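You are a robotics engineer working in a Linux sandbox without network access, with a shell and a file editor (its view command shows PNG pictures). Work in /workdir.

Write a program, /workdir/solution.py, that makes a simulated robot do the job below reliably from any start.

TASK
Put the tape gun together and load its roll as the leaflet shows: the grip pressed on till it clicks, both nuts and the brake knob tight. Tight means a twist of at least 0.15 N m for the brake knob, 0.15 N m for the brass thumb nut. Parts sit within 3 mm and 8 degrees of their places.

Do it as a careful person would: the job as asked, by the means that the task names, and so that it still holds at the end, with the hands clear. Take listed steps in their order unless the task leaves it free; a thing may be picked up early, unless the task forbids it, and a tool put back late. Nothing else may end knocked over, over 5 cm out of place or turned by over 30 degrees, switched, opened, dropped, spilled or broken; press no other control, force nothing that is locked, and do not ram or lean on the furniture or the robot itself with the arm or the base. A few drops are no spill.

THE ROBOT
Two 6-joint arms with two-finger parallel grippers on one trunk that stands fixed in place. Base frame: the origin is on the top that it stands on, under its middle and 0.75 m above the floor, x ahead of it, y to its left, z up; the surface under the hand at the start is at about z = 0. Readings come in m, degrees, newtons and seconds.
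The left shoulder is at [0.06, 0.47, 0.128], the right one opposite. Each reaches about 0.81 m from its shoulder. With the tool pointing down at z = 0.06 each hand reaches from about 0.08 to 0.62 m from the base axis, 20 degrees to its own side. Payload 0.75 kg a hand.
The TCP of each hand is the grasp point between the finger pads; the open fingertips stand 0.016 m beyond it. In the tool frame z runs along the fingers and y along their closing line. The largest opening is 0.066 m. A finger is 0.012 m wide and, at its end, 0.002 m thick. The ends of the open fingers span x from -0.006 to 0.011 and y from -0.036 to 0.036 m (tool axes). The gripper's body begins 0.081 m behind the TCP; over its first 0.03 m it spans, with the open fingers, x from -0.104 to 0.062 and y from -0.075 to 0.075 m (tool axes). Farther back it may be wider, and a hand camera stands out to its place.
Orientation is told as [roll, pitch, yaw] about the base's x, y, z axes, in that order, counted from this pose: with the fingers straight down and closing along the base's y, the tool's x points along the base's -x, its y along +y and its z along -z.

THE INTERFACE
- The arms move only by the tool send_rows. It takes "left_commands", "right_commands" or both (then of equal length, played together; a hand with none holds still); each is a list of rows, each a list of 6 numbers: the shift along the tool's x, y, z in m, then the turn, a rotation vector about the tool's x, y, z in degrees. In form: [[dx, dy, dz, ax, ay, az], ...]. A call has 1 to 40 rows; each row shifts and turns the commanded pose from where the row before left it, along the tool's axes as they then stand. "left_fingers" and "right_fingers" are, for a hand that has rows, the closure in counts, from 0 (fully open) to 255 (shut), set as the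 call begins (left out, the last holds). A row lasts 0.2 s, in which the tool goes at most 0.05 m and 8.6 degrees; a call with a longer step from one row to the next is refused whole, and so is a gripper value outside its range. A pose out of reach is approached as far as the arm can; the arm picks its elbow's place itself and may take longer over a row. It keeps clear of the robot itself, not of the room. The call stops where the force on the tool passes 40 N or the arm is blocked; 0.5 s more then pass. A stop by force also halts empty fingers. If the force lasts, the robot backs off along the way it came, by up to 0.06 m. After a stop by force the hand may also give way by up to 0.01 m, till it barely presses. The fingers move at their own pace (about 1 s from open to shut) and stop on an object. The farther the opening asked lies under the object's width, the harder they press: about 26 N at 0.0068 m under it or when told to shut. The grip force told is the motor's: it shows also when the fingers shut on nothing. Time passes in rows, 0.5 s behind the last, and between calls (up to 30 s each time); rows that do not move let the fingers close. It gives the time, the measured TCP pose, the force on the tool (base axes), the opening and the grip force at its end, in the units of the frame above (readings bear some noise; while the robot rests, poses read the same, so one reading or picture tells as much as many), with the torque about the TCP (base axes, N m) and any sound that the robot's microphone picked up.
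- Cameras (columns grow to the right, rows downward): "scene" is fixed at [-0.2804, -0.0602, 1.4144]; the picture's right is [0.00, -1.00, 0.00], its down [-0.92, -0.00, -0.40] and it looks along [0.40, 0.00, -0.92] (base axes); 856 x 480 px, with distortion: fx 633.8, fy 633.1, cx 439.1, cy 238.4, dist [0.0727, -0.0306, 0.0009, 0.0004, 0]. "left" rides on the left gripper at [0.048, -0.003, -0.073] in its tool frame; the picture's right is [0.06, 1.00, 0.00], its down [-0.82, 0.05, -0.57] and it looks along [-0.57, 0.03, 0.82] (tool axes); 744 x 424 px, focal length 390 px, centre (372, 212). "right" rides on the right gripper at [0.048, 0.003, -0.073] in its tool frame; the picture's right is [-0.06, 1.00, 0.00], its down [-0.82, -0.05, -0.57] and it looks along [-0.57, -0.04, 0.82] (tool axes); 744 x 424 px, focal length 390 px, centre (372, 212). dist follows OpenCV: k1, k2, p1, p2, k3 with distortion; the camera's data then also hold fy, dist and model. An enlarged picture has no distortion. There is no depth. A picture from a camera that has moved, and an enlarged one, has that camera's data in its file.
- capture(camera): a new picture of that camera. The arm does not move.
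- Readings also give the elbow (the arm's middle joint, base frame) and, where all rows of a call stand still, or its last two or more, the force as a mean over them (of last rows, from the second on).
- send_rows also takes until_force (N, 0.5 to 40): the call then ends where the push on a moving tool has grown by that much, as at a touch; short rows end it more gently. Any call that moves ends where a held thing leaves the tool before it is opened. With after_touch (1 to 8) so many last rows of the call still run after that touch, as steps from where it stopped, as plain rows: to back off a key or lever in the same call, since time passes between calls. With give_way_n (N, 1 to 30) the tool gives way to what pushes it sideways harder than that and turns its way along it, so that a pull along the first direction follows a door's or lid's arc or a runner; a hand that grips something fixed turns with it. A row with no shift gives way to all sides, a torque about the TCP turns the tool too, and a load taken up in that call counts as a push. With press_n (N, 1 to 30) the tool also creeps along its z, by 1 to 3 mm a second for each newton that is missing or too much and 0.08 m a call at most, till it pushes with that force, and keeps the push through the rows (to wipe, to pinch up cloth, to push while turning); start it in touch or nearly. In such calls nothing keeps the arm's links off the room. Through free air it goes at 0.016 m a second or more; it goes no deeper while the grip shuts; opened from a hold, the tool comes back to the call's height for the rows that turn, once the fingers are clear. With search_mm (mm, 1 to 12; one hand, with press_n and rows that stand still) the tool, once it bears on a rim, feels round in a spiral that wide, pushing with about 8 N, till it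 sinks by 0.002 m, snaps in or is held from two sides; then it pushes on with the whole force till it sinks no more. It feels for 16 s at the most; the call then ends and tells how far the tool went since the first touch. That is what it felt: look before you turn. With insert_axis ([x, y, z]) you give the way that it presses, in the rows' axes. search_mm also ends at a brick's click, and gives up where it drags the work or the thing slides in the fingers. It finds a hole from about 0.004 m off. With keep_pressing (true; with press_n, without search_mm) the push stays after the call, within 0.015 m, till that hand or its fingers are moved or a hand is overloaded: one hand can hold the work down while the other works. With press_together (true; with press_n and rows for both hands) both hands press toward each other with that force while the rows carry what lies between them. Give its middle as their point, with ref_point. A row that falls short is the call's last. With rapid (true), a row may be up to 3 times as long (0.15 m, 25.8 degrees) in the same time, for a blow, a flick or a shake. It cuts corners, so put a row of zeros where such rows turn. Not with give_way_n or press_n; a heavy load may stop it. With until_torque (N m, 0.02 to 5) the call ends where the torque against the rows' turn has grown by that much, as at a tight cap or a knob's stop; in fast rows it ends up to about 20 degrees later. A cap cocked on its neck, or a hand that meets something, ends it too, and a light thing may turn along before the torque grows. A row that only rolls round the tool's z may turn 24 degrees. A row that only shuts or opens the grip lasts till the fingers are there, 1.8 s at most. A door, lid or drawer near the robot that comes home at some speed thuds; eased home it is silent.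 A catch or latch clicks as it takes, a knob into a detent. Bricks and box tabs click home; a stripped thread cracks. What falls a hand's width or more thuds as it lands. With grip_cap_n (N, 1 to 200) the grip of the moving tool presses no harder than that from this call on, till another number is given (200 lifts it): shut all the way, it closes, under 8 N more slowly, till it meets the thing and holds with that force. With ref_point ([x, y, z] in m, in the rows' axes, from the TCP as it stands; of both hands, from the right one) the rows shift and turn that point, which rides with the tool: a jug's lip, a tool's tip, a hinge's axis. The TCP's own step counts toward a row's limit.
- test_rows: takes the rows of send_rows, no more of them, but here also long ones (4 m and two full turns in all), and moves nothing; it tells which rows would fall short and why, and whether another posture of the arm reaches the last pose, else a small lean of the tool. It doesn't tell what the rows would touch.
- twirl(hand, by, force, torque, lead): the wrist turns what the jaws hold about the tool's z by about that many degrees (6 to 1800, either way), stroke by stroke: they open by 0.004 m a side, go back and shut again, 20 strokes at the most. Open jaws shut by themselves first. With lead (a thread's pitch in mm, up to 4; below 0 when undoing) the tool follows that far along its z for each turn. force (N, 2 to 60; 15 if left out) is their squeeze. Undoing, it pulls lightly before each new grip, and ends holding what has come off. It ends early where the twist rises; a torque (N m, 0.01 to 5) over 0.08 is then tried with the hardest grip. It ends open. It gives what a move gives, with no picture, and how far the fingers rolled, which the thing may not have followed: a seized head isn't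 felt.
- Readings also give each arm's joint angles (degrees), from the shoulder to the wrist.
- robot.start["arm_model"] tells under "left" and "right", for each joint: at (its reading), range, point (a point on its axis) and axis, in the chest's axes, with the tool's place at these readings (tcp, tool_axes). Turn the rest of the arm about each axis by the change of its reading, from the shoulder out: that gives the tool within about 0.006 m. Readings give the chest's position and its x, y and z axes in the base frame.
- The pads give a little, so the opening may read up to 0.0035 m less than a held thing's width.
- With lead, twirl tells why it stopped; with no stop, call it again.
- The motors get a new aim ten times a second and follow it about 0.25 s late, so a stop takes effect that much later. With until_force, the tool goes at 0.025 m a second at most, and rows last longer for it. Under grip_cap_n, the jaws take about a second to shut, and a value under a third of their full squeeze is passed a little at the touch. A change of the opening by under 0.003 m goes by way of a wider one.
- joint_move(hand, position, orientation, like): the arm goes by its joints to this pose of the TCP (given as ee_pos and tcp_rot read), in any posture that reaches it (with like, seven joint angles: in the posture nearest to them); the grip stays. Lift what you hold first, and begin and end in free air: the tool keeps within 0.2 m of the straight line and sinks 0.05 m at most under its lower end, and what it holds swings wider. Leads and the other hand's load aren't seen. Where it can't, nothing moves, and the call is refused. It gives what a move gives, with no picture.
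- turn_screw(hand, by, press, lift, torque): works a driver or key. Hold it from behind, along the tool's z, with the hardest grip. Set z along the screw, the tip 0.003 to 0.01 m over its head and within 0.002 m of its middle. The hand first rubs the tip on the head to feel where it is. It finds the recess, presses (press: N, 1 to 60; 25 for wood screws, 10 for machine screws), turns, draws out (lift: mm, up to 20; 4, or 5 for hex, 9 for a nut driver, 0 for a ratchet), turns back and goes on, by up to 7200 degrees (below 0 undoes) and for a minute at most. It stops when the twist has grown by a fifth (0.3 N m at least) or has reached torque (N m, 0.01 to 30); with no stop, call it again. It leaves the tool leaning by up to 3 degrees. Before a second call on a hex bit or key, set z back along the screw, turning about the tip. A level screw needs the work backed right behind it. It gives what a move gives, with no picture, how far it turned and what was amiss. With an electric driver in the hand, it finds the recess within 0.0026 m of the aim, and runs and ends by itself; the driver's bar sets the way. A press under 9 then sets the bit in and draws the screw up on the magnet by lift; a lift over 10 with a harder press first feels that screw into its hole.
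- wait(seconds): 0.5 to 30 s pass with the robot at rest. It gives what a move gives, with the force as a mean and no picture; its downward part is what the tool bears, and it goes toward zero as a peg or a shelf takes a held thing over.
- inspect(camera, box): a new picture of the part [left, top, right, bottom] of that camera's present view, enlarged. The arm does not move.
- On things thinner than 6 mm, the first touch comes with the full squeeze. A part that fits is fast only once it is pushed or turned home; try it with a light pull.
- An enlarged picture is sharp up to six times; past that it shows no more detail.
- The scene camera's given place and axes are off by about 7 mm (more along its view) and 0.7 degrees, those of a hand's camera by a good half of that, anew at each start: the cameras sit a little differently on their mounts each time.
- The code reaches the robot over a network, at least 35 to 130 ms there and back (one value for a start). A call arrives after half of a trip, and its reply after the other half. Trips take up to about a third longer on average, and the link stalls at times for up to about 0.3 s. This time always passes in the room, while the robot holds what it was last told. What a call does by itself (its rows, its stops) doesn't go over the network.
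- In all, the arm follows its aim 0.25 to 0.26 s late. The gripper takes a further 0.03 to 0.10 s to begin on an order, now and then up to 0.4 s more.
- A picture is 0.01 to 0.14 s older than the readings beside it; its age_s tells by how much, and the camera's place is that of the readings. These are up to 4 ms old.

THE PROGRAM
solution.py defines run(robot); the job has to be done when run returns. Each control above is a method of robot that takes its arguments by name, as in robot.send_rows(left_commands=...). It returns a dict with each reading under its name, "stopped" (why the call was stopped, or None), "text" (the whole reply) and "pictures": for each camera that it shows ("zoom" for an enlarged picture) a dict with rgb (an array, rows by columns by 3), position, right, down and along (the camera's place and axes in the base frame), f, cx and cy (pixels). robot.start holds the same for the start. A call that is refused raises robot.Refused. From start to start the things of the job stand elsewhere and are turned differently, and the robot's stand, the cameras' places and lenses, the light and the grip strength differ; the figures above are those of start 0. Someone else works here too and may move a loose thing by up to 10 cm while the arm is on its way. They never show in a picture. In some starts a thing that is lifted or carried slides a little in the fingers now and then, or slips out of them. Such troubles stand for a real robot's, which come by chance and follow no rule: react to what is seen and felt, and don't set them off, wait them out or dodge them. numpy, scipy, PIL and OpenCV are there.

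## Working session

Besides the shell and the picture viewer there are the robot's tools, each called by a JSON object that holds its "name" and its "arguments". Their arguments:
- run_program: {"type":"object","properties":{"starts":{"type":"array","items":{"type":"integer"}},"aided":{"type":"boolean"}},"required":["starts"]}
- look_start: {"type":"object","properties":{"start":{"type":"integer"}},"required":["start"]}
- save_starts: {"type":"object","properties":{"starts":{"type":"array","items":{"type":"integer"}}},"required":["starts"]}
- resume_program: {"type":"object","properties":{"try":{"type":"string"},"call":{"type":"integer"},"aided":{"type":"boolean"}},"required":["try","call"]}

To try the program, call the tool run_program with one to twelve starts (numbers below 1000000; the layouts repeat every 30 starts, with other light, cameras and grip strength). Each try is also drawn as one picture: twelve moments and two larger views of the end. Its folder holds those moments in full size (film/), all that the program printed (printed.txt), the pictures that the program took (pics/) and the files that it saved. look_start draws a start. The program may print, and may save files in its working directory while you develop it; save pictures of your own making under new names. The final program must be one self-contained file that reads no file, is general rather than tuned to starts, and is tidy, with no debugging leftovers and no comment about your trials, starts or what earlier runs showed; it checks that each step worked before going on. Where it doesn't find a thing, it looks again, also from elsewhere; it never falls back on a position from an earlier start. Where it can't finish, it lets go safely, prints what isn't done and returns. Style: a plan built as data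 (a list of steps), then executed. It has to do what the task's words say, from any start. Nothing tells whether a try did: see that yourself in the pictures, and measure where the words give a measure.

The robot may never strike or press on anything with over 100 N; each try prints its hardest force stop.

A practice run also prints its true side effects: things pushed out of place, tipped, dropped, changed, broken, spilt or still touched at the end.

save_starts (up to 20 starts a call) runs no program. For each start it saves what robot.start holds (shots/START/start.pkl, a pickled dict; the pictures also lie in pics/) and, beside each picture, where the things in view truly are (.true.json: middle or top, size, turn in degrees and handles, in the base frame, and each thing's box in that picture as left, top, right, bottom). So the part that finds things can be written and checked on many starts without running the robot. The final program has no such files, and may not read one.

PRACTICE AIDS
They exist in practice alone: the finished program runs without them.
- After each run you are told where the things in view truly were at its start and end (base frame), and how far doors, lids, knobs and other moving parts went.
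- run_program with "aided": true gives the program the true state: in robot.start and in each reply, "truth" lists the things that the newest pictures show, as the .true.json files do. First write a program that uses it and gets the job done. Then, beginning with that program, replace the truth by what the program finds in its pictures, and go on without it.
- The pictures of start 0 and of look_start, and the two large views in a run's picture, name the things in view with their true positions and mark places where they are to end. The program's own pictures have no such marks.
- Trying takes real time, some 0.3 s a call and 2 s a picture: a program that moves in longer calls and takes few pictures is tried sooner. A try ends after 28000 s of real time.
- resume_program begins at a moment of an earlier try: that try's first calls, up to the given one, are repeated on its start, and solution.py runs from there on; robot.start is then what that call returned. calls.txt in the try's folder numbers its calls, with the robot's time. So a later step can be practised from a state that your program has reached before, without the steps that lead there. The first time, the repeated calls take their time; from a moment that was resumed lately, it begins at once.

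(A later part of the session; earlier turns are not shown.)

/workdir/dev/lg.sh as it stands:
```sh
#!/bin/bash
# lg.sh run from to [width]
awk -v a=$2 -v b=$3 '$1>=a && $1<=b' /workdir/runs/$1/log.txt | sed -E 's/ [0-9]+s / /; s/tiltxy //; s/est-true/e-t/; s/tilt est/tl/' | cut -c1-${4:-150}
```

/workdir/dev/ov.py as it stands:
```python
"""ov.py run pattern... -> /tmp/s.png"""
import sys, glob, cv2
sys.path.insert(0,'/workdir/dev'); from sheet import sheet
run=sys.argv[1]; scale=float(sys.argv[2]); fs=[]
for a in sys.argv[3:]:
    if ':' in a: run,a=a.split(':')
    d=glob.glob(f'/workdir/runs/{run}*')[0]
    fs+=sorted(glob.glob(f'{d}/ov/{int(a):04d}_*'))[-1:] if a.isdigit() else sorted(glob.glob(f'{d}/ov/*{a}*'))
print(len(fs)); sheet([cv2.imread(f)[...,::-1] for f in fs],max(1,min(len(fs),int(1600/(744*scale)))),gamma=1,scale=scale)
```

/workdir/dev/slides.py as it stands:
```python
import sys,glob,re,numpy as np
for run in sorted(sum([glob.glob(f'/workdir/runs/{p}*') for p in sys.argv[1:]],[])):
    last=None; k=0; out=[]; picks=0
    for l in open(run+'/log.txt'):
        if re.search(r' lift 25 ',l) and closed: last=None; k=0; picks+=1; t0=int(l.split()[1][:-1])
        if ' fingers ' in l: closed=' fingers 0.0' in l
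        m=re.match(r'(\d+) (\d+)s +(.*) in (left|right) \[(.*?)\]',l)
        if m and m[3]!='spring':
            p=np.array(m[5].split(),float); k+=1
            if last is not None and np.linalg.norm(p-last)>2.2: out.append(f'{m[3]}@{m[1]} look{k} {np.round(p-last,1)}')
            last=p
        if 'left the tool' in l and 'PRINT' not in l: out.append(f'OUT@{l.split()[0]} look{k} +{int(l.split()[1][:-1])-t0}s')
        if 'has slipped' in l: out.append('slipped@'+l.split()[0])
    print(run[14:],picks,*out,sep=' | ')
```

{"name": "run_program", "arguments": {"starts": [54,55,56,57,58,59,60,61,62,63,64,65], "aided": true}}

```text
start 54: the program ran to its end; ended at 1835 s after 1168 calls; force stops 0; side effects: none; picture: runs/028_start54/film.png
truly, at the start (base frame, m): tape gun frame middle [0.297, 0.02, 0.048], turned -100.0 degrees; green brake washer middle [0.325, 0.208, 0.018], turned -93.0 degrees; orange roll hub middle [0.201, 0.224, 0.035], turned -93.0 degrees; brown tape roll middle [0.318, 0.334, 0.032], turned -93.0 degrees; white retaining disc middle [0.201, 0.354, 0.013], turned -93.0 degrees; brake spring middle [0.2, -0.336, 0.014], turned -91.0 degrees; black press roller middle [0.376, -0.189, 0.034], turned -91.0 degrees; white guide roller middle [0.374, -0.244, 0.034], turned -91.0 degrees; yellow tape wiper middle [0.365, -0.333, 0.034], turned -91.0 degrees; blue side bar middle [0.301, -0.207, 0.019], turned -91.0 degrees; brake knob middle [0.199, -0.282, 0.016], turned -91.0 degrees; brass thumb nut middle [0.203, -0.176, 0.015], turned -91.0 degrees; brass thumb nut middle [0.202, -0.226, 0.015], turned -91.0 degrees; red grip shell middle [0.259, -0.314, 0.016], turned -91.0 degrees; roller board middle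 [0.286, -0.262, 0.011], turned -91.0 degrees; gashed adapter box lid middle [0.586, 0.049, 0.048], turned to -0.0 degrees (shut 0.0, open 170.0)
truly, at the end (base frame, m): tape gun frame middle [0.297, 0.027, 0.048], turned -98.0 degrees; brown tape roll middle [0.36, 0.096, 0.035], turned -88.0 degrees; white retaining disc middle [0.36, 0.096, 0.066], turned -75.0 degrees; brake spring middle [0.36, 0.096, 0.077], turned -74.0 degrees; black press roller middle [0.246, 0.071, 0.03], turned -26.0 degrees; white guide roller middle [0.279, 0.031, 0.03], turned -8.0 degrees; yellow tape wiper middle [0.251, 0.126, 0.03], turned -97.0 degrees; blue side bar middle [0.256, 0.074, 0.06], turned -98.0 degrees; brake knob middle [0.36, 0.096, 0.091], turned -122.0 degrees; brass thumb nut middle [0.234, 0.118, 0.069], turned -103.0 degrees; brass thumb nut middle [0.279, 0.031, 0.069], turned -103.0 degrees; red grip shell middle [0.347, -0.039, 0.024], turned -98.0 degrees; reel board middle [0.258, 0.291, 0.012], turned -93.0 degrees; roller board middle [0.281, -0.266, 0.011], turned -91.0 degrees; packing tape roll middle [0.313, 0.506, 0.024], turned -81.0 degrees; small flat box lid middle [0.513, 0.431, 0.034], turned to -0.0 degrees (shut 0.0, open 170.0)
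truly, parts that move: gashed adapter box lid turns from 0 (shut) to 170 (open) degrees: -0 at the start, -0 to -0 on the way, -0 at the end; flat adapter box lid turns from 0 (shut) to 170 (open) degrees: -0 at the start, -0 to -0 on the way, -0 at the end; small flat box lid turns from 0 (shut) to 170 (open) degrees: -0 at the start, -0 to -0 on the way, -0 at the end
1162 done, t 1826 first nut twist 0.15 first nut twist 0.21 second nut twist 0.17 second nut twist 0.19 knob twist 0.21

start 55: the program ran to its end; ended at 1748 s after 1132 calls; force stops 0; side effects: none; picture: runs/028_start55/film.png
truly, at the start (base frame, m): tape gun frame middle [0.295, -0.009, 0.048], turned -87.0 degrees; green brake washer middle [0.319, 0.198, 0.018], turned -90.0 degrees; orange roll hub middle [0.194, 0.208, 0.035], turned -90.0 degrees; brown tape roll middle [0.307, 0.323, 0.032], turned -90.0 degrees; white retaining disc middle [0.189, 0.338, 0.013], turned -90.0 degrees; brake spring middle [0.186, -0.34, 0.014], turned -86.0 degrees; black press roller middle [0.35, -0.179, 0.034], turned -86.0 degrees; white guide roller middle [0.353, -0.234, 0.034], turned -86.0 degrees; yellow tape wiper middle [0.351, -0.324, 0.034], turned -86.0 degrees; blue side bar middle [0.277, -0.204, 0.019], turned -86.0 degrees; brake knob middle [0.181, -0.287, 0.016], turned -86.0 degrees; brass thumb nut middle [0.177, -0.18, 0.015], turned -86.0 degrees; brass thumb nut middle [0.18, -0.23, 0.015], turned -86.0 degrees; red grip shell middle [0.244, -0.313, 0.016], turned -86.0 degrees; roller board middle [0.267, -0.26, 0.011], turned -86.0 degrees; tape gun leaflet middle [0.555, -0.306, 0.133], turned -98.0 degrees
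truly, at the end (base frame, m): tape gun frame middle [0.29, -0.004, 0.048], turned -83.0 degrees; brown tape roll middle [0.335, 0.077, 0.035], turned -86.0 degrees; white retaining disc middle [0.334, 0.078, 0.066], turned -51.0 degrees; black press roller middle [0.23, 0.025, 0.03], turned -96.0 degrees; white guide roller middle [0.272, -0.005, 0.03], turned -95.0 degrees; yellow tape wiper middle [0.22, 0.081, 0.03], turned -84.0 degrees; blue side bar middle [0.239, 0.032, 0.06], turned -84.0 degrees; brake knob middle [0.335, 0.078, 0.091], turned -111.0 degrees; brass thumb nut middle [0.207, 0.068, 0.069], turned -99.0 degrees; brass thumb nut middle [0.272, -0.005, 0.069], turned -103.0 degrees; red grip shell middle [0.355, -0.056, 0.024], turned -83.0 degrees; reel board middle [0.249, 0.279, 0.012], turned -91.0 degrees; roller board middle [0.262, -0.264, 0.011], turned -87.0 degrees; packing tape roll middle [0.363, 0.513, 0.024], turned -93.0 degrees; tape gun leaflet middle [0.555, -0.306, 0.133], turned -98.0 degrees; small flat box lid middle [0.513, 0.43, 0.034], turned to -0.0 degrees (shut 0.0, open 170.0)
truly, parts that move: gashed adapter box lid turns from 0 (shut) to 170 (open) degrees: -0 at the start, -0 to -0 on the way, -0 at the end; small flat box lid turns from 0 (shut) to 170 (open) degrees: -0 at the start, -0 to -0 on the way, -0 at the end
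808 put the retaining disc on: the left arm was stopped: stopped in row 13 (left hand): the held thing left the tool; the commanded pose is now the measured one
1129 done, t 1742 first nut twist 0.24 second nut twist 0.23 knob twist 0.24

start 56: the program ran to its end; ended at 633 s after 409 calls; force stops 0; side effects: none; picture: runs/028_start56/film.png
truly, at the start (base frame, m): tape gun frame middle [0.266, 0.012, 0.048], turned -85.0 degrees; green brake washer middle [0.301, 0.208, 0.018], turned -99.0 degrees; orange roll hub middle [0.179, 0.238, 0.035], turned -99.0 degrees; brown tape roll middle [0.308, 0.334, 0.032], turned -99.0 degrees; white retaining disc middle [0.194, 0.367, 0.013], turned -99.0 degrees; brake spring middle [0.2, -0.34, 0.014], turned -90.0 degrees; black press roller middle [0.373, -0.19, 0.034], turned -90.0 degrees; white guide roller middle [0.373, -0.245, 0.034], turned -90.0 degrees; yellow tape wiper middle [0.365, -0.334, 0.034], turned -90.0 degrees; blue side bar middle [0.299, -0.21, 0.019], turned -90.0 degrees; brake knob middle [0.198, -0.287, 0.016], turned -90.0 degrees; brass thumb nut middle [0.2, -0.18, 0.015], turned -90.0 degrees; brass thumb nut middle [0.2, -0.23, 0.015], turned -90.0 degrees; red grip shell middle [0.259, -0.317, 0.016], turned -90.0 degrees; roller board middle [0.285, -0.265, 0.011], turned -90.0 degrees; reel board middle [0.249, 0.293, 0.012], turned -99.0 degrees
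truly, at the end (base frame, m): tape gun frame middle [0.265, 0.011, 0.048], turned -85.0 degrees; green brake washer middle [0.301, 0.208, 0.018], turned -99.0 degrees; orange roll hub middle [0.179, 0.238, 0.035], turned -99.0 degrees; brown tape roll middle [0.308, 0.334, 0.032], turned -99.0 degrees; white retaining disc middle [0.194, 0.367, 0.013], turned -99.0 degrees; brake spring middle [0.192, -0.343, 0.014], turned -91.0 degrees; black press roller middle [0.206, 0.043, 0.03], turned -13.0 degrees; white guide roller middle [0.247, 0.011, 0.03], turned -33.0 degrees; yellow tape wiper middle [0.198, 0.098, 0.03], turned -85.0 degrees; blue side bar middle [0.216, 0.048, 0.06], turned -84.0 degrees; brake knob middle [0.191, -0.29, 0.016], turned -91.0 degrees; brass thumb nut middle [0.195, -0.183, 0.015], turned -91.0 degrees; brass thumb nut middle [0.194, -0.233, 0.015], turned -91.0 degrees; red grip shell middle [0.33, -0.041, 0.024], turned -84.0 degrees; reel board middle [0.249, 0.293, 0.012], turned -99.0 degrees; roller board middle [0.278, -0.27, 0.011], turned -91.0 degrees
truly, parts that move: gashed adapter box lid turns from 0 (shut) to 170 (open) degrees: -0 at the start, -0 to -0 on the way, -0 at the end
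343 start the first nut: the first nut is not where it was
355 start the first nut: the first nut is not where it was
367 start the first nut: the first nut is not where it was
379 start the first nut: the first nut is not where it was
391 start the first nut: the first nut is not where it was
403 start the first nut: the first nut is not where it was
403 GAVE UP at 9 start the first nut

start 57: the program ran to its end; ended at 1083 s after 682 calls; force stops 0; side effects: none; picture: runs/028_start57/film.png
truly, at the start (base frame, m): tape gun frame middle [0.279, 0.002, 0.048], turned -103.0 degrees; green brake washer middle [0.349, 0.2, 0.018], turned -99.0 degrees; orange roll hub middle [0.228, 0.229, 0.035], turned -99.0 degrees; brown tape roll middle [0.356, 0.325, 0.032], turned -99.0 degrees; white retaining disc middle [0.242, 0.359, 0.013], turned -99.0 degrees; brake spring middle [0.2, -0.34, 0.014], turned -90.0 degrees; black press roller middle [0.373, -0.19, 0.034], turned -90.0 degrees; white guide roller middle [0.373, -0.245, 0.034], turned -90.0 degrees; yellow tape wiper middle [0.365, -0.334, 0.034], turned -90.0 degrees; blue side bar middle [0.299, -0.21, 0.019], turned -90.0 degrees; brake knob middle [0.198, -0.287, 0.016], turned -90.0 degrees; brass thumb nut middle [0.2, -0.18, 0.015], turned -90.0 degrees; brass thumb nut middle [0.2, -0.23, 0.015], turned -90.0 degrees; red grip shell middle [0.259, -0.317, 0.016], turned -90.0 degrees; roller board middle [0.285, -0.265, 0.011], turned -90.0 degrees; gashed adapter box lid middle [0.586, 0.049, 0.048], turned to -0.0 degrees (shut 0.0, open 170.0)
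truly, at the end (base frame, m): tape gun frame middle [0.279, 0.006, 0.048], turned -104.0 degrees; green brake washer middle [0.349, 0.2, 0.018], turned -99.0 degrees; orange roll hub middle [0.228, 0.229, 0.035], turned -99.0 degrees; brown tape roll middle [0.356, 0.325, 0.032], turned -99.0 degrees; white retaining disc middle [0.242, 0.359, 0.013], turned -99.0 degrees; brake spring middle [0.197, -0.341, 0.014], turned -90.0 degrees; black press roller middle [0.234, 0.055, 0.03], turned -30.0 degrees; white guide roller middle [0.263, 0.012, 0.03], turned -15.0 degrees; yellow tape wiper middle [0.244, 0.11, 0.03], turned -103.0 degrees; blue side bar middle [0.246, 0.058, 0.06], turned -104.0 degrees; brake knob middle [0.195, -0.288, 0.016], turned -90.0 degrees; brass thumb nut middle [0.231, 0.101, 0.076], turned -146.0 degrees; brass thumb nut middle [0.262, 0.012, 0.069], turned -113.0 degrees; red grip shell middle [0.323, -0.065, 0.024], turned -104.0 degrees; roller board middle [0.282, -0.267, 0.011], turned -90.0 degrees; reel board middle [0.297, 0.284, 0.012], turned -99.0 degrees
truly, parts that move: gashed adapter box lid turns from 0 (shut) to 170 (open) degrees: -0 at the start, -0 to -0 on the way, -0 at the end
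478 start the second nut: the second nut has slipped in the fingers
482 start the second nut: the left arm was stopped: stopped in row 2 (left hand): the held thing left the tool; the commanded pose is now the measured one
556 start the second nut: the second nut is off its seat
612 start the second nut: the second nut is off its seat
634 start the second nut: the second nut has slipped in the fingers
676 start the second nut: the second nut is not where it was
676 GAVE UP at 11 start the second nut

start 58: the program ran to its end; ended at 1833 s after 1198 calls; force stops 0; side effects: none; picture: runs/028_start58/film.png
truly, at the start (base frame, m): tape gun frame middle [0.272, 0.021, 0.048], turned -88.0 degrees; green brake washer middle [0.325, 0.198, 0.018], turned -93.0 degrees; orange roll hub middle [0.201, 0.215, 0.035], turned -93.0 degrees; brown tape roll middle [0.319, 0.324, 0.032], turned -93.0 degrees; white retaining disc middle [0.202, 0.345, 0.013], turned -93.0 degrees; brake spring middle [0.193, -0.341, 0.014], turned -83.0 degrees; black press roller middle [0.347, -0.172, 0.034], turned -83.0 degrees; white guide roller middle [0.354, -0.226, 0.034], turned -83.0 degrees; yellow tape wiper middle [0.356, -0.316, 0.034], turned -83.0 degrees; blue side bar middle [0.276, -0.2, 0.019], turned -83.0 degrees; brake knob middle [0.185, -0.289, 0.016], turned -83.0 degrees; brass thumb nut middle [0.174, -0.182, 0.015], turned -83.0 degrees; brass thumb nut middle [0.18, -0.232, 0.015], turned -83.0 degrees; red grip shell middle [0.249, -0.311, 0.016], turned -83.0 degrees; roller board middle [0.269, -0.256, 0.011], turned -83.0 degrees; tape gun leaflet middle [0.532, -0.306, 0.133], turned -94.0 degrees
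truly, at the end (base frame, m): tape gun frame middle [0.269, 0.021, 0.048], turned -86.0 degrees; brown tape roll middle [0.319, 0.1, 0.035], turned -89.0 degrees; white retaining disc middle [0.318, 0.101, 0.066], turned -86.0 degrees; black press roller middle [0.21, 0.054, 0.03], turned -94.0 degrees; white guide roller middle [0.251, 0.022, 0.03], turned -90.0 degrees; yellow tape wiper middle [0.204, 0.11, 0.03], turned -86.0 degrees; blue side bar middle [0.221, 0.06, 0.06], turned -86.0 degrees; brake knob middle [0.318, 0.101, 0.091], turned -111.0 degrees; brass thumb nut middle [0.19, 0.098, 0.069], turned -105.0 degrees; brass thumb nut middle [0.251, 0.022, 0.069], turned -101.0 degrees; red grip shell middle [0.331, -0.033, 0.024], turned -86.0 degrees; reel board middle [0.259, 0.283, 0.012], turned -93.0 degrees; roller board middle [0.262, -0.262, 0.011], turned -84.0 degrees; packing tape roll middle [0.365, 0.5, 0.024], turned -96.0 degrees; tape gun leaflet middle [0.532, -0.306, 0.133], turned -94.0 degrees; small flat box lid middle [0.513, 0.43, 0.034], turned to -0.0 degrees (shut 0.0, open 170.0)
truly, parts that move: gashed adapter box lid turns from 0 (shut) to 170 (open) degrees: -0 at the start, -0 to -0 on the way, -0 at the end; flat adapter box lid turns from 0 (shut) to 170 (open) degrees: -0 at the start, -0 to -0 on the way, -0 at the end; small flat box lid turns from 0 (shut) to 170 (open) degrees: -0 at the start, -0 to -0 on the way, -0 at the end
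527 start the second nut: the second nut has slipped in the fingers
1195 done, t 1827 first nut twist 0.23 second nut twist 0.14 second nut twist 0.22 knob twist 0.27

start 59: the program ran to its end; ended at 714 s after 445 calls; force stops 0; side effects: none; picture: runs/028_start59/film.png
truly, at the start (base frame, m): tape gun frame middle [0.249, -0.005, 0.048], turned -85.0 degrees; green brake washer middle [0.317, 0.197, 0.018], turned -103.0 degrees; orange roll hub middle [0.197, 0.234, 0.035], turned -103.0 degrees; brown tape roll middle [0.332, 0.322, 0.032], turned -103.0 degrees; white retaining disc middle [0.22, 0.363, 0.013], turned -103.0 degrees; brake spring middle [0.195, -0.341, 0.014], turned -89.0 degrees; black press roller middle [0.365, -0.189, 0.034], turned -89.0 degrees; white guide roller middle [0.366, -0.244, 0.034], turned -89.0 degrees; yellow tape wiper middle [0.359, -0.333, 0.034], turned -89.0 degrees; blue side bar middle [0.292, -0.21, 0.019], turned -89.0 degrees; brake knob middle [0.192, -0.288, 0.016], turned -89.0 degrees; brass thumb nut middle [0.192, -0.181, 0.015], turned -89.0 degrees; brass thumb nut middle [0.193, -0.231, 0.015], turned -89.0 degrees; red grip shell middle [0.253, -0.317, 0.016], turned -89.0 degrees; roller board middle [0.278, -0.265, 0.011], turned -89.0 degrees; tape gun leaflet middle [0.523, -0.245, 0.133], turned -89.0 degrees
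truly, at the end (base frame, m): tape gun frame middle [0.248, -0.005, 0.048], turned -85.0 degrees; green brake washer middle [0.317, 0.197, 0.018], turned -103.0 degrees; orange roll hub middle [0.197, 0.234, 0.035], turned -103.0 degrees; brown tape roll middle [0.332, 0.322, 0.032], turned -103.0 degrees; white retaining disc middle [0.22, 0.363, 0.013], turned -103.0 degrees; brake spring middle [0.188, -0.344, 0.014], turned -90.0 degrees; black press roller middle [0.189, 0.027, 0.03], turned -9.0 degrees; white guide roller middle [0.231, -0.004, 0.03], turned -3.0 degrees; yellow tape wiper middle [0.182, 0.083, 0.03], turned -85.0 degrees; blue side bar middle [0.199, 0.033, 0.06], turned -85.0 degrees; brake knob middle [0.183, -0.303, 0.016], turned -86.0 degrees; brass thumb nut middle [0.188, -0.184, 0.015], turned -90.0 degrees; red grip shell middle [0.312, -0.058, 0.024], turned -85.0 degrees; reel board middle [0.27, 0.285, 0.012], turned -103.0 degrees; roller board middle [0.273, -0.269, 0.011], turned -90.0 degrees; packing tape roll middle [0.307, 0.511, 0.024], turned -98.0 degrees
310 start the first nut: the first nut has slipped in the fingers
331 start the first nut: the first nut is not where it was
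352 start the first nut: the first nut is not where it was
373 start the first nut: the first nut is not where it was
394 start the first nut: the first nut is not where it was
430 start the first nut: the first nut has slipped in the fingers
430 GAVE UP at 9 start the first nut

start 60: the program ran to its end; ended at 1879 s after 1206 calls; force stops 0; side effects: none; picture: runs/028_start60/film.png
truly, at the start (base frame, m): tape gun frame middle [0.26, 0.008, 0.048], turned -99.0 degrees; green brake washer middle [0.332, 0.205, 0.018], turned -98.0 degrees; orange roll hub middle [0.209, 0.232, 0.035], turned -98.0 degrees; brown tape roll middle [0.336, 0.33, 0.032], turned -98.0 degrees; white retaining disc middle [0.221, 0.361, 0.013], turned -98.0 degrees; brake spring middle [0.198, -0.328, 0.014], turned -91.0 degrees; black press roller middle [0.374, -0.182, 0.034], turned -91.0 degrees; white guide roller middle [0.373, -0.237, 0.034], turned -91.0 degrees; yellow tape wiper middle [0.363, -0.326, 0.034], turned -91.0 degrees; blue side bar middle [0.3, -0.2, 0.019], turned -91.0 degrees; brake knob middle [0.197, -0.275, 0.016], turned -91.0 degrees; brass thumb nut middle [0.201, -0.168, 0.015], turned -91.0 degrees; brass thumb nut middle [0.2, -0.218, 0.015], turned -91.0 degrees; red grip shell middle [0.257, -0.306, 0.016], turned -91.0 degrees; roller board middle [0.284, -0.255, 0.011], turned -91.0 degrees; reel board middle [0.278, 0.288, 0.012], turned -98.0 degrees
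truly, at the end (base frame, m): tape gun frame middle [0.263, 0.014, 0.048], turned -96.0 degrees; brown tape roll middle [0.325, 0.085, 0.035], turned -89.0 degrees; white retaining disc middle [0.324, 0.084, 0.066], turned -88.0 degrees; brake spring middle [0.325, 0.084, 0.077], turned -82.0 degrees; black press roller middle [0.211, 0.056, 0.03], turned -22.0 degrees; yellow tape wiper middle [0.214, 0.112, 0.03], turned -96.0 degrees; blue side bar middle [0.222, 0.06, 0.06], turned -96.0 degrees; brake knob middle [0.325, 0.084, 0.091], turned -123.0 degrees; brass thumb nut middle [0.198, 0.103, 0.069], turned -101.0 degrees; brass thumb nut middle [0.245, 0.017, 0.069], turned -102.0 degrees; red grip shell middle [0.316, -0.05, 0.024], turned -96.0 degrees; reel board middle [0.271, 0.295, 0.012], turned -98.0 degrees; roller board middle [0.276, -0.261, 0.011], turned -92.0 degrees; packing tape roll middle [0.29, 0.507, 0.024], turned -95.0 degrees; tape gun leaflet middle [0.546, -0.35, 0.133], turned -85.0 degrees; small flat box lid middle [0.513, 0.43, 0.034], turned to -0.0 degrees (shut 0.0, open 170.0)
truly, parts that move: flat adapter box lid turns from 0 (shut) to 170 (open) degrees: -0 at the start, -0 to -0 on the way, -0 at the end; gashed adapter box lid turns from 0 (shut) to 170 (open) degrees: -0 at the start, -0 to -0 on the way, -0 at the end; small flat box lid turns from 0 (shut) to 170 (open) degrees: -0 at the start, -0 to -0 on the way, -0 at the end
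926 put the brake spring on: the spring has slipped in the fingers
983 put the brake spring on: the spring has slipped in the fingers
1203 done, t 1872 first nut twist 0.24 second nut twist 0.21 knob twist 0.28

start 61: the program ran to its end; ended at 2147 s after 1383 calls; force stops 0; side effects: none; picture: runs/028_start61/film.png
truly, at the start (base frame, m): tape gun frame middle [0.311, 0.014, 0.048], turned -87.0 degrees; green brake washer middle [0.37, 0.207, 0.018], turned -88.0 degrees; orange roll hub middle [0.245, 0.212, 0.035], turned -88.0 degrees; brown tape roll middle [0.353, 0.331, 0.032], turned -88.0 degrees; white retaining disc middle [0.235, 0.342, 0.013], turned -88.0 degrees; brake spring middle [0.2, -0.34, 0.014], turned -90.0 degrees; black press roller middle [0.373, -0.19, 0.034], turned -90.0 degrees; white guide roller middle [0.373, -0.245, 0.034], turned -90.0 degrees; yellow tape wiper middle [0.365, -0.334, 0.034], turned -90.0 degrees; blue side bar middle [0.299, -0.21, 0.019], turned -90.0 degrees; brake knob middle [0.198, -0.287, 0.016], turned -90.0 degrees; brass thumb nut middle [0.2, -0.18, 0.015], turned -90.0 degrees; brass thumb nut middle [0.2, -0.23, 0.015], turned -90.0 degrees; red grip shell middle [0.259, -0.317, 0.016], turned -90.0 degrees; roller board middle [0.285, -0.265, 0.011], turned -90.0 degrees; gashed adapter box lid middle [0.586, 0.049, 0.048], turned to -0.0 degrees (shut 0.0, open 170.0)
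truly, at the end (base frame, m): tape gun frame middle [0.313, 0.025, 0.048], turned -77.0 degrees; brown tape roll middle [0.349, 0.111, 0.035], turned -73.0 degrees; white retaining disc middle [0.348, 0.112, 0.066], turned -70.0 degrees; brake spring middle [0.348, 0.112, 0.077], turned -85.0 degrees; black press roller middle [0.25, 0.047, 0.03], turned -2.0 degrees; white guide roller middle [0.296, 0.022, 0.03], turned -1.0 degrees; yellow tape wiper middle [0.235, 0.101, 0.03], turned -77.0 degrees; blue side bar middle [0.259, 0.055, 0.06], turned -77.0 degrees; brake knob middle [0.348, 0.112, 0.091], turned -102.0 degrees; brass thumb nut middle [0.222, 0.087, 0.069], turned -96.0 degrees; brass thumb nut middle [0.295, 0.022, 0.069], turned -97.0 degrees; red grip shell middle [0.384, -0.019, 0.024], turned -77.0 degrees; reel board middle [0.299, 0.282, 0.012], turned -88.0 degrees; roller board middle [0.277, -0.27, 0.011], turned -91.0 degrees; tape gun leaflet middle [0.526, -0.344, 0.133], turned -88.0 degrees; long box lid middle [0.596, 0.304, 0.079], turned to -0.0 degrees (shut 0.0, open 170.0)
truly, parts that move: gashed adapter box lid turns from 0 (shut) to 170 (open) degrees: -0 at the start, -0 to -0 on the way, -0 at the end; flat adapter box lid turns from 0 (shut) to 170 (open) degrees: -0 at the start, -0 to -0 on the way, -0 at the end; long box lid turns from 0 (shut) to 170 (open) degrees: -0 at the start, -0 to -0 on the way, -0 at the end
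231 put the wiper on: the wiper is not where it was
742 put the hub on: the left arm was stopped: stopped in row 10 (left hand): the held thing left the tool; the commanded pose is now the measured one
828 load the roll: the left arm was stopped: stopped in row 1 (left hand): the held thing left the tool; the commanded pose is now the measured one
913 put the retaining disc on: the disc has slipped in the fingers
976 put the brake spring on: the spring is not where it was
1059 put the brake spring on: the spring has slipped in the fingers
1098 put the brake spring on: the spring has slipped in the fingers
1134 put the brake spring on: the spring has slipped in the fingers
1380 done, t 2141 first nut twist 0.22 second nut twist 0.16 second nut twist 0.24 knob twist 0.21

start 62: the program ran to its end; ended at 1862 s after 1110 calls; force stops 0; side effects: none; picture: runs/028_start62/film.png
truly, at the start (base frame, m): tape gun frame middle [0.257, -0.009, 0.048], turned -93.0 degrees; green brake washer middle [0.338, 0.184, 0.018], turned -99.0 degrees; orange roll hub middle [0.216, 0.214, 0.035], turned -99.0 degrees; brown tape roll middle [0.345, 0.309, 0.032], turned -99.0 degrees; white retaining disc middle [0.231, 0.343, 0.013], turned -99.0 degrees; brake spring middle [0.2, -0.34, 0.014], turned -90.0 degrees; black press roller middle [0.373, -0.19, 0.034], turned -90.0 degrees; white guide roller middle [0.373, -0.245, 0.034], turned -90.0 degrees; yellow tape wiper middle [0.365, -0.334, 0.034], turned -90.0 degrees; blue side bar middle [0.299, -0.21, 0.019], turned -90.0 degrees; brake knob middle [0.198, -0.287, 0.016], turned -90.0 degrees; brass thumb nut middle [0.2, -0.18, 0.015], turned -90.0 degrees; brass thumb nut middle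 [0.2, -0.23, 0.015], turned -90.0 degrees; red grip shell middle [0.259, -0.317, 0.016], turned -90.0 degrees; roller board middle [0.285, -0.265, 0.011], turned -90.0 degrees; tape gun leaflet middle [0.535, -0.288, 0.133], turned -95.0 degrees
truly, at the end (base frame, m): tape gun frame middle [0.277, 0.003, 0.048], turned -120.0 degrees; green brake washer middle [0.338, 0.184, 0.018], turned -99.0 degrees; orange roll hub middle [0.216, 0.214, 0.035], turned -99.0 degrees; brown tape roll middle [0.345, 0.309, 0.032], turned -99.0 degrees; white retaining disc middle [0.231, 0.343, 0.013], turned -99.0 degrees; brake spring middle [0.196, -0.341, 0.014], turned -90.0 degrees; black press roller middle [0.247, 0.063, 0.03], turned -45.0 degrees; white guide roller middle [0.263, 0.013, 0.03], turned -26.0 degrees; yellow tape wiper middle [0.273, 0.113, 0.03], turned -120.0 degrees; blue side bar middle [0.258, 0.062, 0.06], turned -120.0 degrees; brake knob middle [0.195, -0.288, 0.016], turned -90.0 degrees; brass thumb nut middle [0.255, 0.111, 0.07], turned -68.0 degrees; brass thumb nut middle [0.262, 0.014, 0.069], turned -126.0 degrees; red grip shell middle [0.299, -0.077, 0.024], turned -120.0 degrees; roller board middle [0.282, -0.267, 0.011], turned -90.0 degrees; reel board middle [0.286, 0.268, 0.012], turned -99.0 degrees
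truly, parts that move: gashed adapter box lid turns from 0 (shut) to 170 (open) degrees: -0 at the start, -0 to -0 on the way, -0 at the end
536 start the second nut: the right arm was stopped: stopped in row 8 (right hand): the held thing left the tool; the commanded pose is now the measured one
604 start the second nut: the left arm was stopped: stopped in row 2 (left hand): the held thing left the tool; the commanded pose is now the measured one
710 start the second nut: the second nut is off its seat
767 start the second nut: the second nut is off its seat
821 start the second nut: the second nut is off its seat
907 tighten the second nut: the second nut was missed by the fingers
956 tighten the second nut: the second nut was missed by the fingers
1007 tighten the second nut: the second nut was missed by the fingers
1037 tighten the second nut: the second nut does not show on its thread
1093 tighten the second nut: the second nut was missed by the fingers
1107 tighten the second nut: a place is out of the right arm's reach
1107 GAVE UP at 12 tighten the second nut

start 63: the program ran to its end; ended at 1693 s after 1079 calls; force stops 0; side effects: none; picture: runs/028_start63/film.png
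truly, at the start (base frame, m): tape gun frame middle [0.282, -0.012, 0.048], turned -84.0 degrees; green brake washer middle [0.35, 0.184, 0.018], turned -97.0 degrees; orange roll hub middle [0.227, 0.209, 0.035], turned -97.0 degrees; brown tape roll middle [0.352, 0.31, 0.032], turned -97.0 degrees; white retaining disc middle [0.236, 0.339, 0.013], turned -97.0 degrees; brake spring middle [0.196, -0.334, 0.014], turned -92.0 degrees; black press roller middle [0.375, -0.191, 0.034], turned -92.0 degrees; white guide roller middle [0.373, -0.246, 0.034], turned -92.0 degrees; yellow tape wiper middle [0.361, -0.335, 0.034], turned -92.0 degrees; blue side bar middle [0.3, -0.208, 0.019], turned -92.0 degrees; brake knob middle [0.196, -0.281, 0.016], turned -92.0 degrees; brass thumb nut middle [0.202, -0.174, 0.015], turned -92.0 degrees; brass thumb nut middle [0.2, -0.224, 0.015], turned -92.0 degrees; red grip shell middle [0.256, -0.313, 0.016], turned -92.0 degrees; roller board middle [0.284, -0.262, 0.011], turned -92.0 degrees; tape gun leaflet middle [0.557, -0.269, 0.133], turned -86.0 degrees
truly, at the end (base frame, m): tape gun frame middle [0.287, -0.006, 0.048], turned -79.0 degrees; brown tape roll middle [0.326, 0.08, 0.035], turned -86.0 degrees; white retaining disc middle [0.326, 0.079, 0.066], turned -86.0 degrees; black press roller middle [0.225, 0.02, 0.03], turned -7.0 degrees; white guide roller middle [0.269, -0.008, 0.03], turned -11.0 degrees; yellow tape wiper middle [0.212, 0.074, 0.03], turned -79.0 degrees; blue side bar middle [0.234, 0.026, 0.06], turned -79.0 degrees; brake knob middle [0.325, 0.08, 0.091], turned -105.0 degrees; brass thumb nut middle [0.269, -0.008, 0.069], turned -102.0 degrees; brass thumb nut middle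 [0.199, 0.061, 0.069], turned -100.0 degrees; red grip shell middle [0.356, -0.052, 0.024], turned -79.0 degrees; reel board middle [0.288, 0.273, 0.012], turned -97.0 degrees; roller board middle [0.28, -0.265, 0.011], turned -92.0 degrees; packing tape roll middle [0.285, 0.51, 0.024], turned -77.0 degrees; small flat box lid middle [0.513, 0.431, 0.034], turned to -0.0 degrees (shut 0.0, open 170.0); tape gun leaflet middle [0.557, -0.269, 0.133], turned -86.0 degrees
truly, parts that move: gashed adapter box lid turns from 0 (shut) to 170 (open) degrees: -0 at the start, -0 to -0 on the way, -0 at the end; flat adapter box lid turns from 0 (shut) to 170 (open) degrees: -0 at the start, -0 to -0 on the way, -0 at the end; small flat box lid turns from 0 (shut) to 170 (open) degrees: -0 at the start, -0 to -0 on the way, -0 at the end
817 put the brake spring on: the spring is not where it was
1076 done, t 1687 first nut twist 0.30 second nut twist 0.21 knob twist 0.24

start 64: the program ran to its end; ended at 2111 s after 1292 calls; force stops 0; side effects: none; picture: runs/028_start64/film.png
truly, at the start (base frame, m): tape gun frame middle [0.258, 0.001, 0.048], turned -94.0 degrees; green brake washer middle [0.319, 0.195, 0.018], turned -100.0 degrees; orange roll hub middle [0.198, 0.227, 0.035], turned -100.0 degrees; brown tape roll middle [0.328, 0.321, 0.032], turned -100.0 degrees; white retaining disc middle [0.215, 0.356, 0.013], turned -100.0 degrees; brake spring middle [0.199, -0.329, 0.014], turned -93.0 degrees; black press roller middle [0.379, -0.188, 0.034], turned -93.0 degrees; white guide roller middle [0.377, -0.243, 0.034], turned -93.0 degrees; yellow tape wiper middle [0.364, -0.332, 0.034], turned -93.0 degrees; blue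 side bar middle [0.304, -0.204, 0.019], turned -93.0 degrees; brake knob middle [0.2, -0.276, 0.016], turned -93.0 degrees; brass thumb nut middle [0.207, -0.169, 0.015], turned -93.0 degrees; brass thumb nut middle [0.205, -0.219, 0.015], turned -93.0 degrees; red grip shell middle [0.259, -0.309, 0.016], turned -93.0 degrees; roller board middle [0.288, -0.258, 0.011], turned -93.0 degrees; tape gun leaflet middle [0.565, -0.334, 0.133], turned -94.0 degrees
truly, at the end (base frame, m): tape gun frame middle [0.268, 0.009, 0.048], turned -94.0 degrees; brown tape roll middle [0.327, 0.081, 0.035], turned -87.0 degrees; white retaining disc middle [0.327, 0.082, 0.066], turned -90.0 degrees; black press roller middle [0.215, 0.049, 0.03], turned -24.0 degrees; white guide roller middle [0.25, 0.012, 0.03], turned -6.0 degrees; yellow tape wiper middle [0.215, 0.104, 0.03], turned -94.0 degrees; blue side bar middle [0.225, 0.053, 0.06], turned -94.0 degrees; brake knob middle [0.327, 0.082, 0.091], turned -118.0 degrees; brass thumb nut middle [0.199, 0.095, 0.069], turned -99.0 degrees; brass thumb nut middle [0.25, 0.012, 0.069], turned -103.0 degrees; red grip shell middle [0.323, -0.053, 0.024], turned -94.0 degrees; reel board middle [0.265, 0.285, 0.012], turned -100.0 degrees; roller board middle [0.284, -0.261, 0.011], turned -93.0 degrees; packing tape roll middle [0.345, 0.513, 0.024], turned -97.0 degrees; small flat box lid middle [0.513, 0.43, 0.034], turned to -0.0 degrees (shut 0.0, open 170.0); tape gun leaflet middle [0.565, -0.334, 0.133], turned -94.0 degrees
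truly, parts that move: gashed adapter box lid turns from 0 (shut) to 170 (open) degrees: -0 at the start, -0 to -0 on the way, -0 at the end; small flat box lid turns from 0 (shut) to 170 (open) degrees: -0 at the start, -0 to -0 on the way, -0 at the end
904 put the brake spring on: the spring is not where it was
966 put the brake spring on: the spring has slipped in the fingers
1038 put the brake spring on: the spring has slipped in the fingers
1286 done, t 2101 first nut twist 0.14 first nut twist 0.18 first nut twist 0.20 second nut twist 0.23 knob twist 0.22

start 65: the program ran to its end; ended at 1633 s after 1043 calls; force stops 0; side effects: none; picture: runs/028_start65/film.png
truly, at the start (base frame, m): tape gun frame middle [0.245, -0.006, 0.048], turned -96.0 degrees; green brake washer middle [0.341, 0.202, 0.018], turned -97.0 degrees; orange roll hub middle [0.218, 0.227, 0.035], turned -97.0 degrees; brown tape roll middle [0.343, 0.328, 0.032], turned -97.0 degrees; white retaining disc middle [0.228, 0.357, 0.013], turned -97.0 degrees; brake spring middle [0.202, -0.342, 0.014], turned -86.0 degrees; black press roller middle [0.363, -0.179, 0.034], turned -86.0 degrees; white guide roller middle [0.367, -0.234, 0.034], turned -86.0 degrees; yellow tape wiper middle [0.366, -0.324, 0.034], turned -86.0 degrees; blue side bar middle [0.291, -0.205, 0.019], turned -86.0 degrees; brake knob middle [0.196, -0.289, 0.016], turned -86.0 degrees; brass thumb nut middle [0.19, -0.183, 0.015], turned -86.0 degrees; brass thumb nut middle [0.194, -0.232, 0.015], turned -86.0 degrees; red grip shell middle [0.259, -0.315, 0.016], turned -86.0 degrees; roller board middle [0.281, -0.261, 0.011], turned -86.0 degrees; tape gun leaflet middle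 [0.56, -0.264, 0.133], turned -86.0 degrees
truly, at the end (base frame, m): tape gun frame middle [0.246, -0.005, 0.048], turned -93.0 degrees; brown tape roll middle [0.304, 0.069, 0.035], turned -85.0 degrees; white retaining disc middle [0.304, 0.069, 0.066], turned -85.0 degrees; brake spring middle [0.304, 0.069, 0.077], turned -77.0 degrees; black press roller middle [0.192, 0.034, 0.03], turned -89.0 degrees; white guide roller middle [0.228, -0.003, 0.03], turned -88.0 degrees; yellow tape wiper middle [0.192, 0.09, 0.03], turned -93.0 degrees; blue side bar middle [0.202, 0.038, 0.06], turned -93.0 degrees; brake knob middle [0.304, 0.069, 0.091], turned -119.0 degrees; brass thumb nut middle [0.176, 0.08, 0.069], turned -97.0 degrees; brass thumb nut middle [0.228, -0.003, 0.069], turned -95.0 degrees; red grip shell middle [0.302, -0.066, 0.024], turned -93.0 degrees; reel board middle [0.281, 0.29, 0.012], turned -97.0 degrees; roller board middle [0.276, -0.265, 0.011], turned -86.0 degrees; packing tape roll middle [0.391, 0.509, 0.024], turned -86.0 degrees; small flat box lid middle [0.513, 0.431, 0.034], turned to -0.0 degrees (shut 0.0, open 170.0)
truly, parts that move: flat adapter box lid turns from 0 (shut) to 170 (open) degrees: -0 at the start, -0 to -0 on the way, -0 at the end; small flat box lid turns from 0 (shut) to 170 (open) degrees: -0 at the start, -0 to -0 on the way, -0 at the end; gashed adapter box lid turns from 0 (shut) to 170 (open) degrees: -0 at the start, -0 to -0 on the way, -0 at the end
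1040 done, t 1627 first nut twist 0.24 second nut twist 0.28 knob twist 0.23
```

```bash
cd /workdir; python3 dev/slides.py 028 025; dev/lg.sh 028_start56 333 356 170; python3 dev/ov.py 028_start56 0.55 337 339 343 351 355 349
```

```text
025_start42 | 7 | slipped@335
025_start43 | 7 | OUT@266 look4 +24s
025_start44 | 7
025_start45 | 9
025_start46 | 7
025_start47 | 7
025_start48 | 7
025_start49 | 7
025_start50 | 9
025_start51 | 7
025_start52 | 7
025_start53 | 8 | OUT@340 look1 +4s
028_start54 | 19
028_start55 | 17 | OUT@808 look1 +4s
028_start56 | 6
028_start57 | 12 | side bar@279 look2 [-2.4 -0.1 -0.2] | slipped@478 | OUT@482 look0 +6s | slipped@634 | OUT@635 look0 +2s
028_start58 | 18 | slipped@527
028_start59 | 8 | slipped@310 | OUT@311 look0 +2s | slipped@430
028_start60 | 19 | slipped@926 | slipped@983
028_start61 | 23 | OUT@742 look1 +4s | OUT@828 look1 +3s | slipped@913 | OUT@914 look0 +1s | slipped@1059 | slipped@1098 | slipped@1134 | OUT@1135 look0 +1s
028_start62 | 15 | OUT@536 look1 +4s | OUT@604 look1 +3s
028_start63 | 16
028_start64 | 19 | slipped@966 | slipped@1038
028_start65 | 17
334 sink miss [0.7 -0. -11.3] turn [0.2 0.1 -0.2] push -4.3 aside [2.2 1.7] w 24.4 F [0.4 -1. 0.9]
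336 sink miss [0.1 -0.5 0.2] turn [0. 0. -0.2] push -3.8 aside [2.1 0.3] w 24.4 F [0.2 2.8 11.6]
336 LOWERED side bar height -0.2
338 fingers 34.4 -> 34.3 0.0
339 lift 26 z 104.5 push -20.1
340 fingers 66.0 -> 65.9 0.0
341 track right fits 2 frame 1.00/40, grip 0.99/90, press roller 0.99/26, side bar 0.95/72
341 frame in None [311.2 90.1 -0.] [-0. -0.] yaw -85.2 e-t [-0.9 -2.3 -0.] tl 0.0 true 0 yaw -85.0
341 side bar in frame [39.9 -109.4 57.6] [0.1 0.4] yaw 0.2 e-t [-1.1 -0.8 0.5] tl 0.4 true 0 yaw -84.0
341 STEP 9 start the first nut
342 travel right [199. -230.9 73.9] yaw -15 floor 101 miss [0.2 0.1 -1.2]
343 discover right first nut False 0.36/26 
343 PRINT start the first nut: the first nut is not where it was
346 fingers 77.9 -> 65.9 0.0
347 lift 40 z 128.7 push -9.3
348 fingers 66.0 -> 65.9 0.0
350 travel right [205.2 33.8 174.7] yaw 0 floor 101 miss [-0. -0.3 11.7]
351 track right fits 2 frame 0.97/122, grip 1.00/73, press roller 1.00/49, wiper 1.00/94, side bar 0.97/112
351 frame in None [310.8 91.1 -0.] [-0. -0.] yaw -85.2 e-t [-1.2 -1.3 -0.] tl 0.0 true 0 yaw -85.0
351 side bar in frame [40.1 -109.3 56.9] [-0.1 -0.2] yaw 0.2 e-t [-1.3 -0. -0.1] tl 0.2 true 0 yaw -84.0
352 travel right [158.6 -221.7 188.3] yaw -0 floor 100 miss [-1.1 -2.3 6.7]
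353 discover right first nut True 0.97/70 [192.6 -234.6 7.4] e-t [-1.4 -1.6 -0.6] tl 0.1 true 0 yaw -91.0
353 discover right second nut True 0.90/64 [194.5 -184.1 3.7] e-t [-0.5 -1.1 -4.3] tl 0.1 true 0 yaw -91.0
353 discover right knob True 1.00/70 [188.8 -291.5 8.7] e-t [-2.2 -1.5 0.7] tl 0.0 true 0 yaw -91.0
354 travel right [192.6 -234.6 75.7] yaw -15 floor 51 miss [1. 0.6 1.3]
355 discover right first nut False 0.42/30 
355 PRINT start the first nut: the first nut is not where it was
3
```

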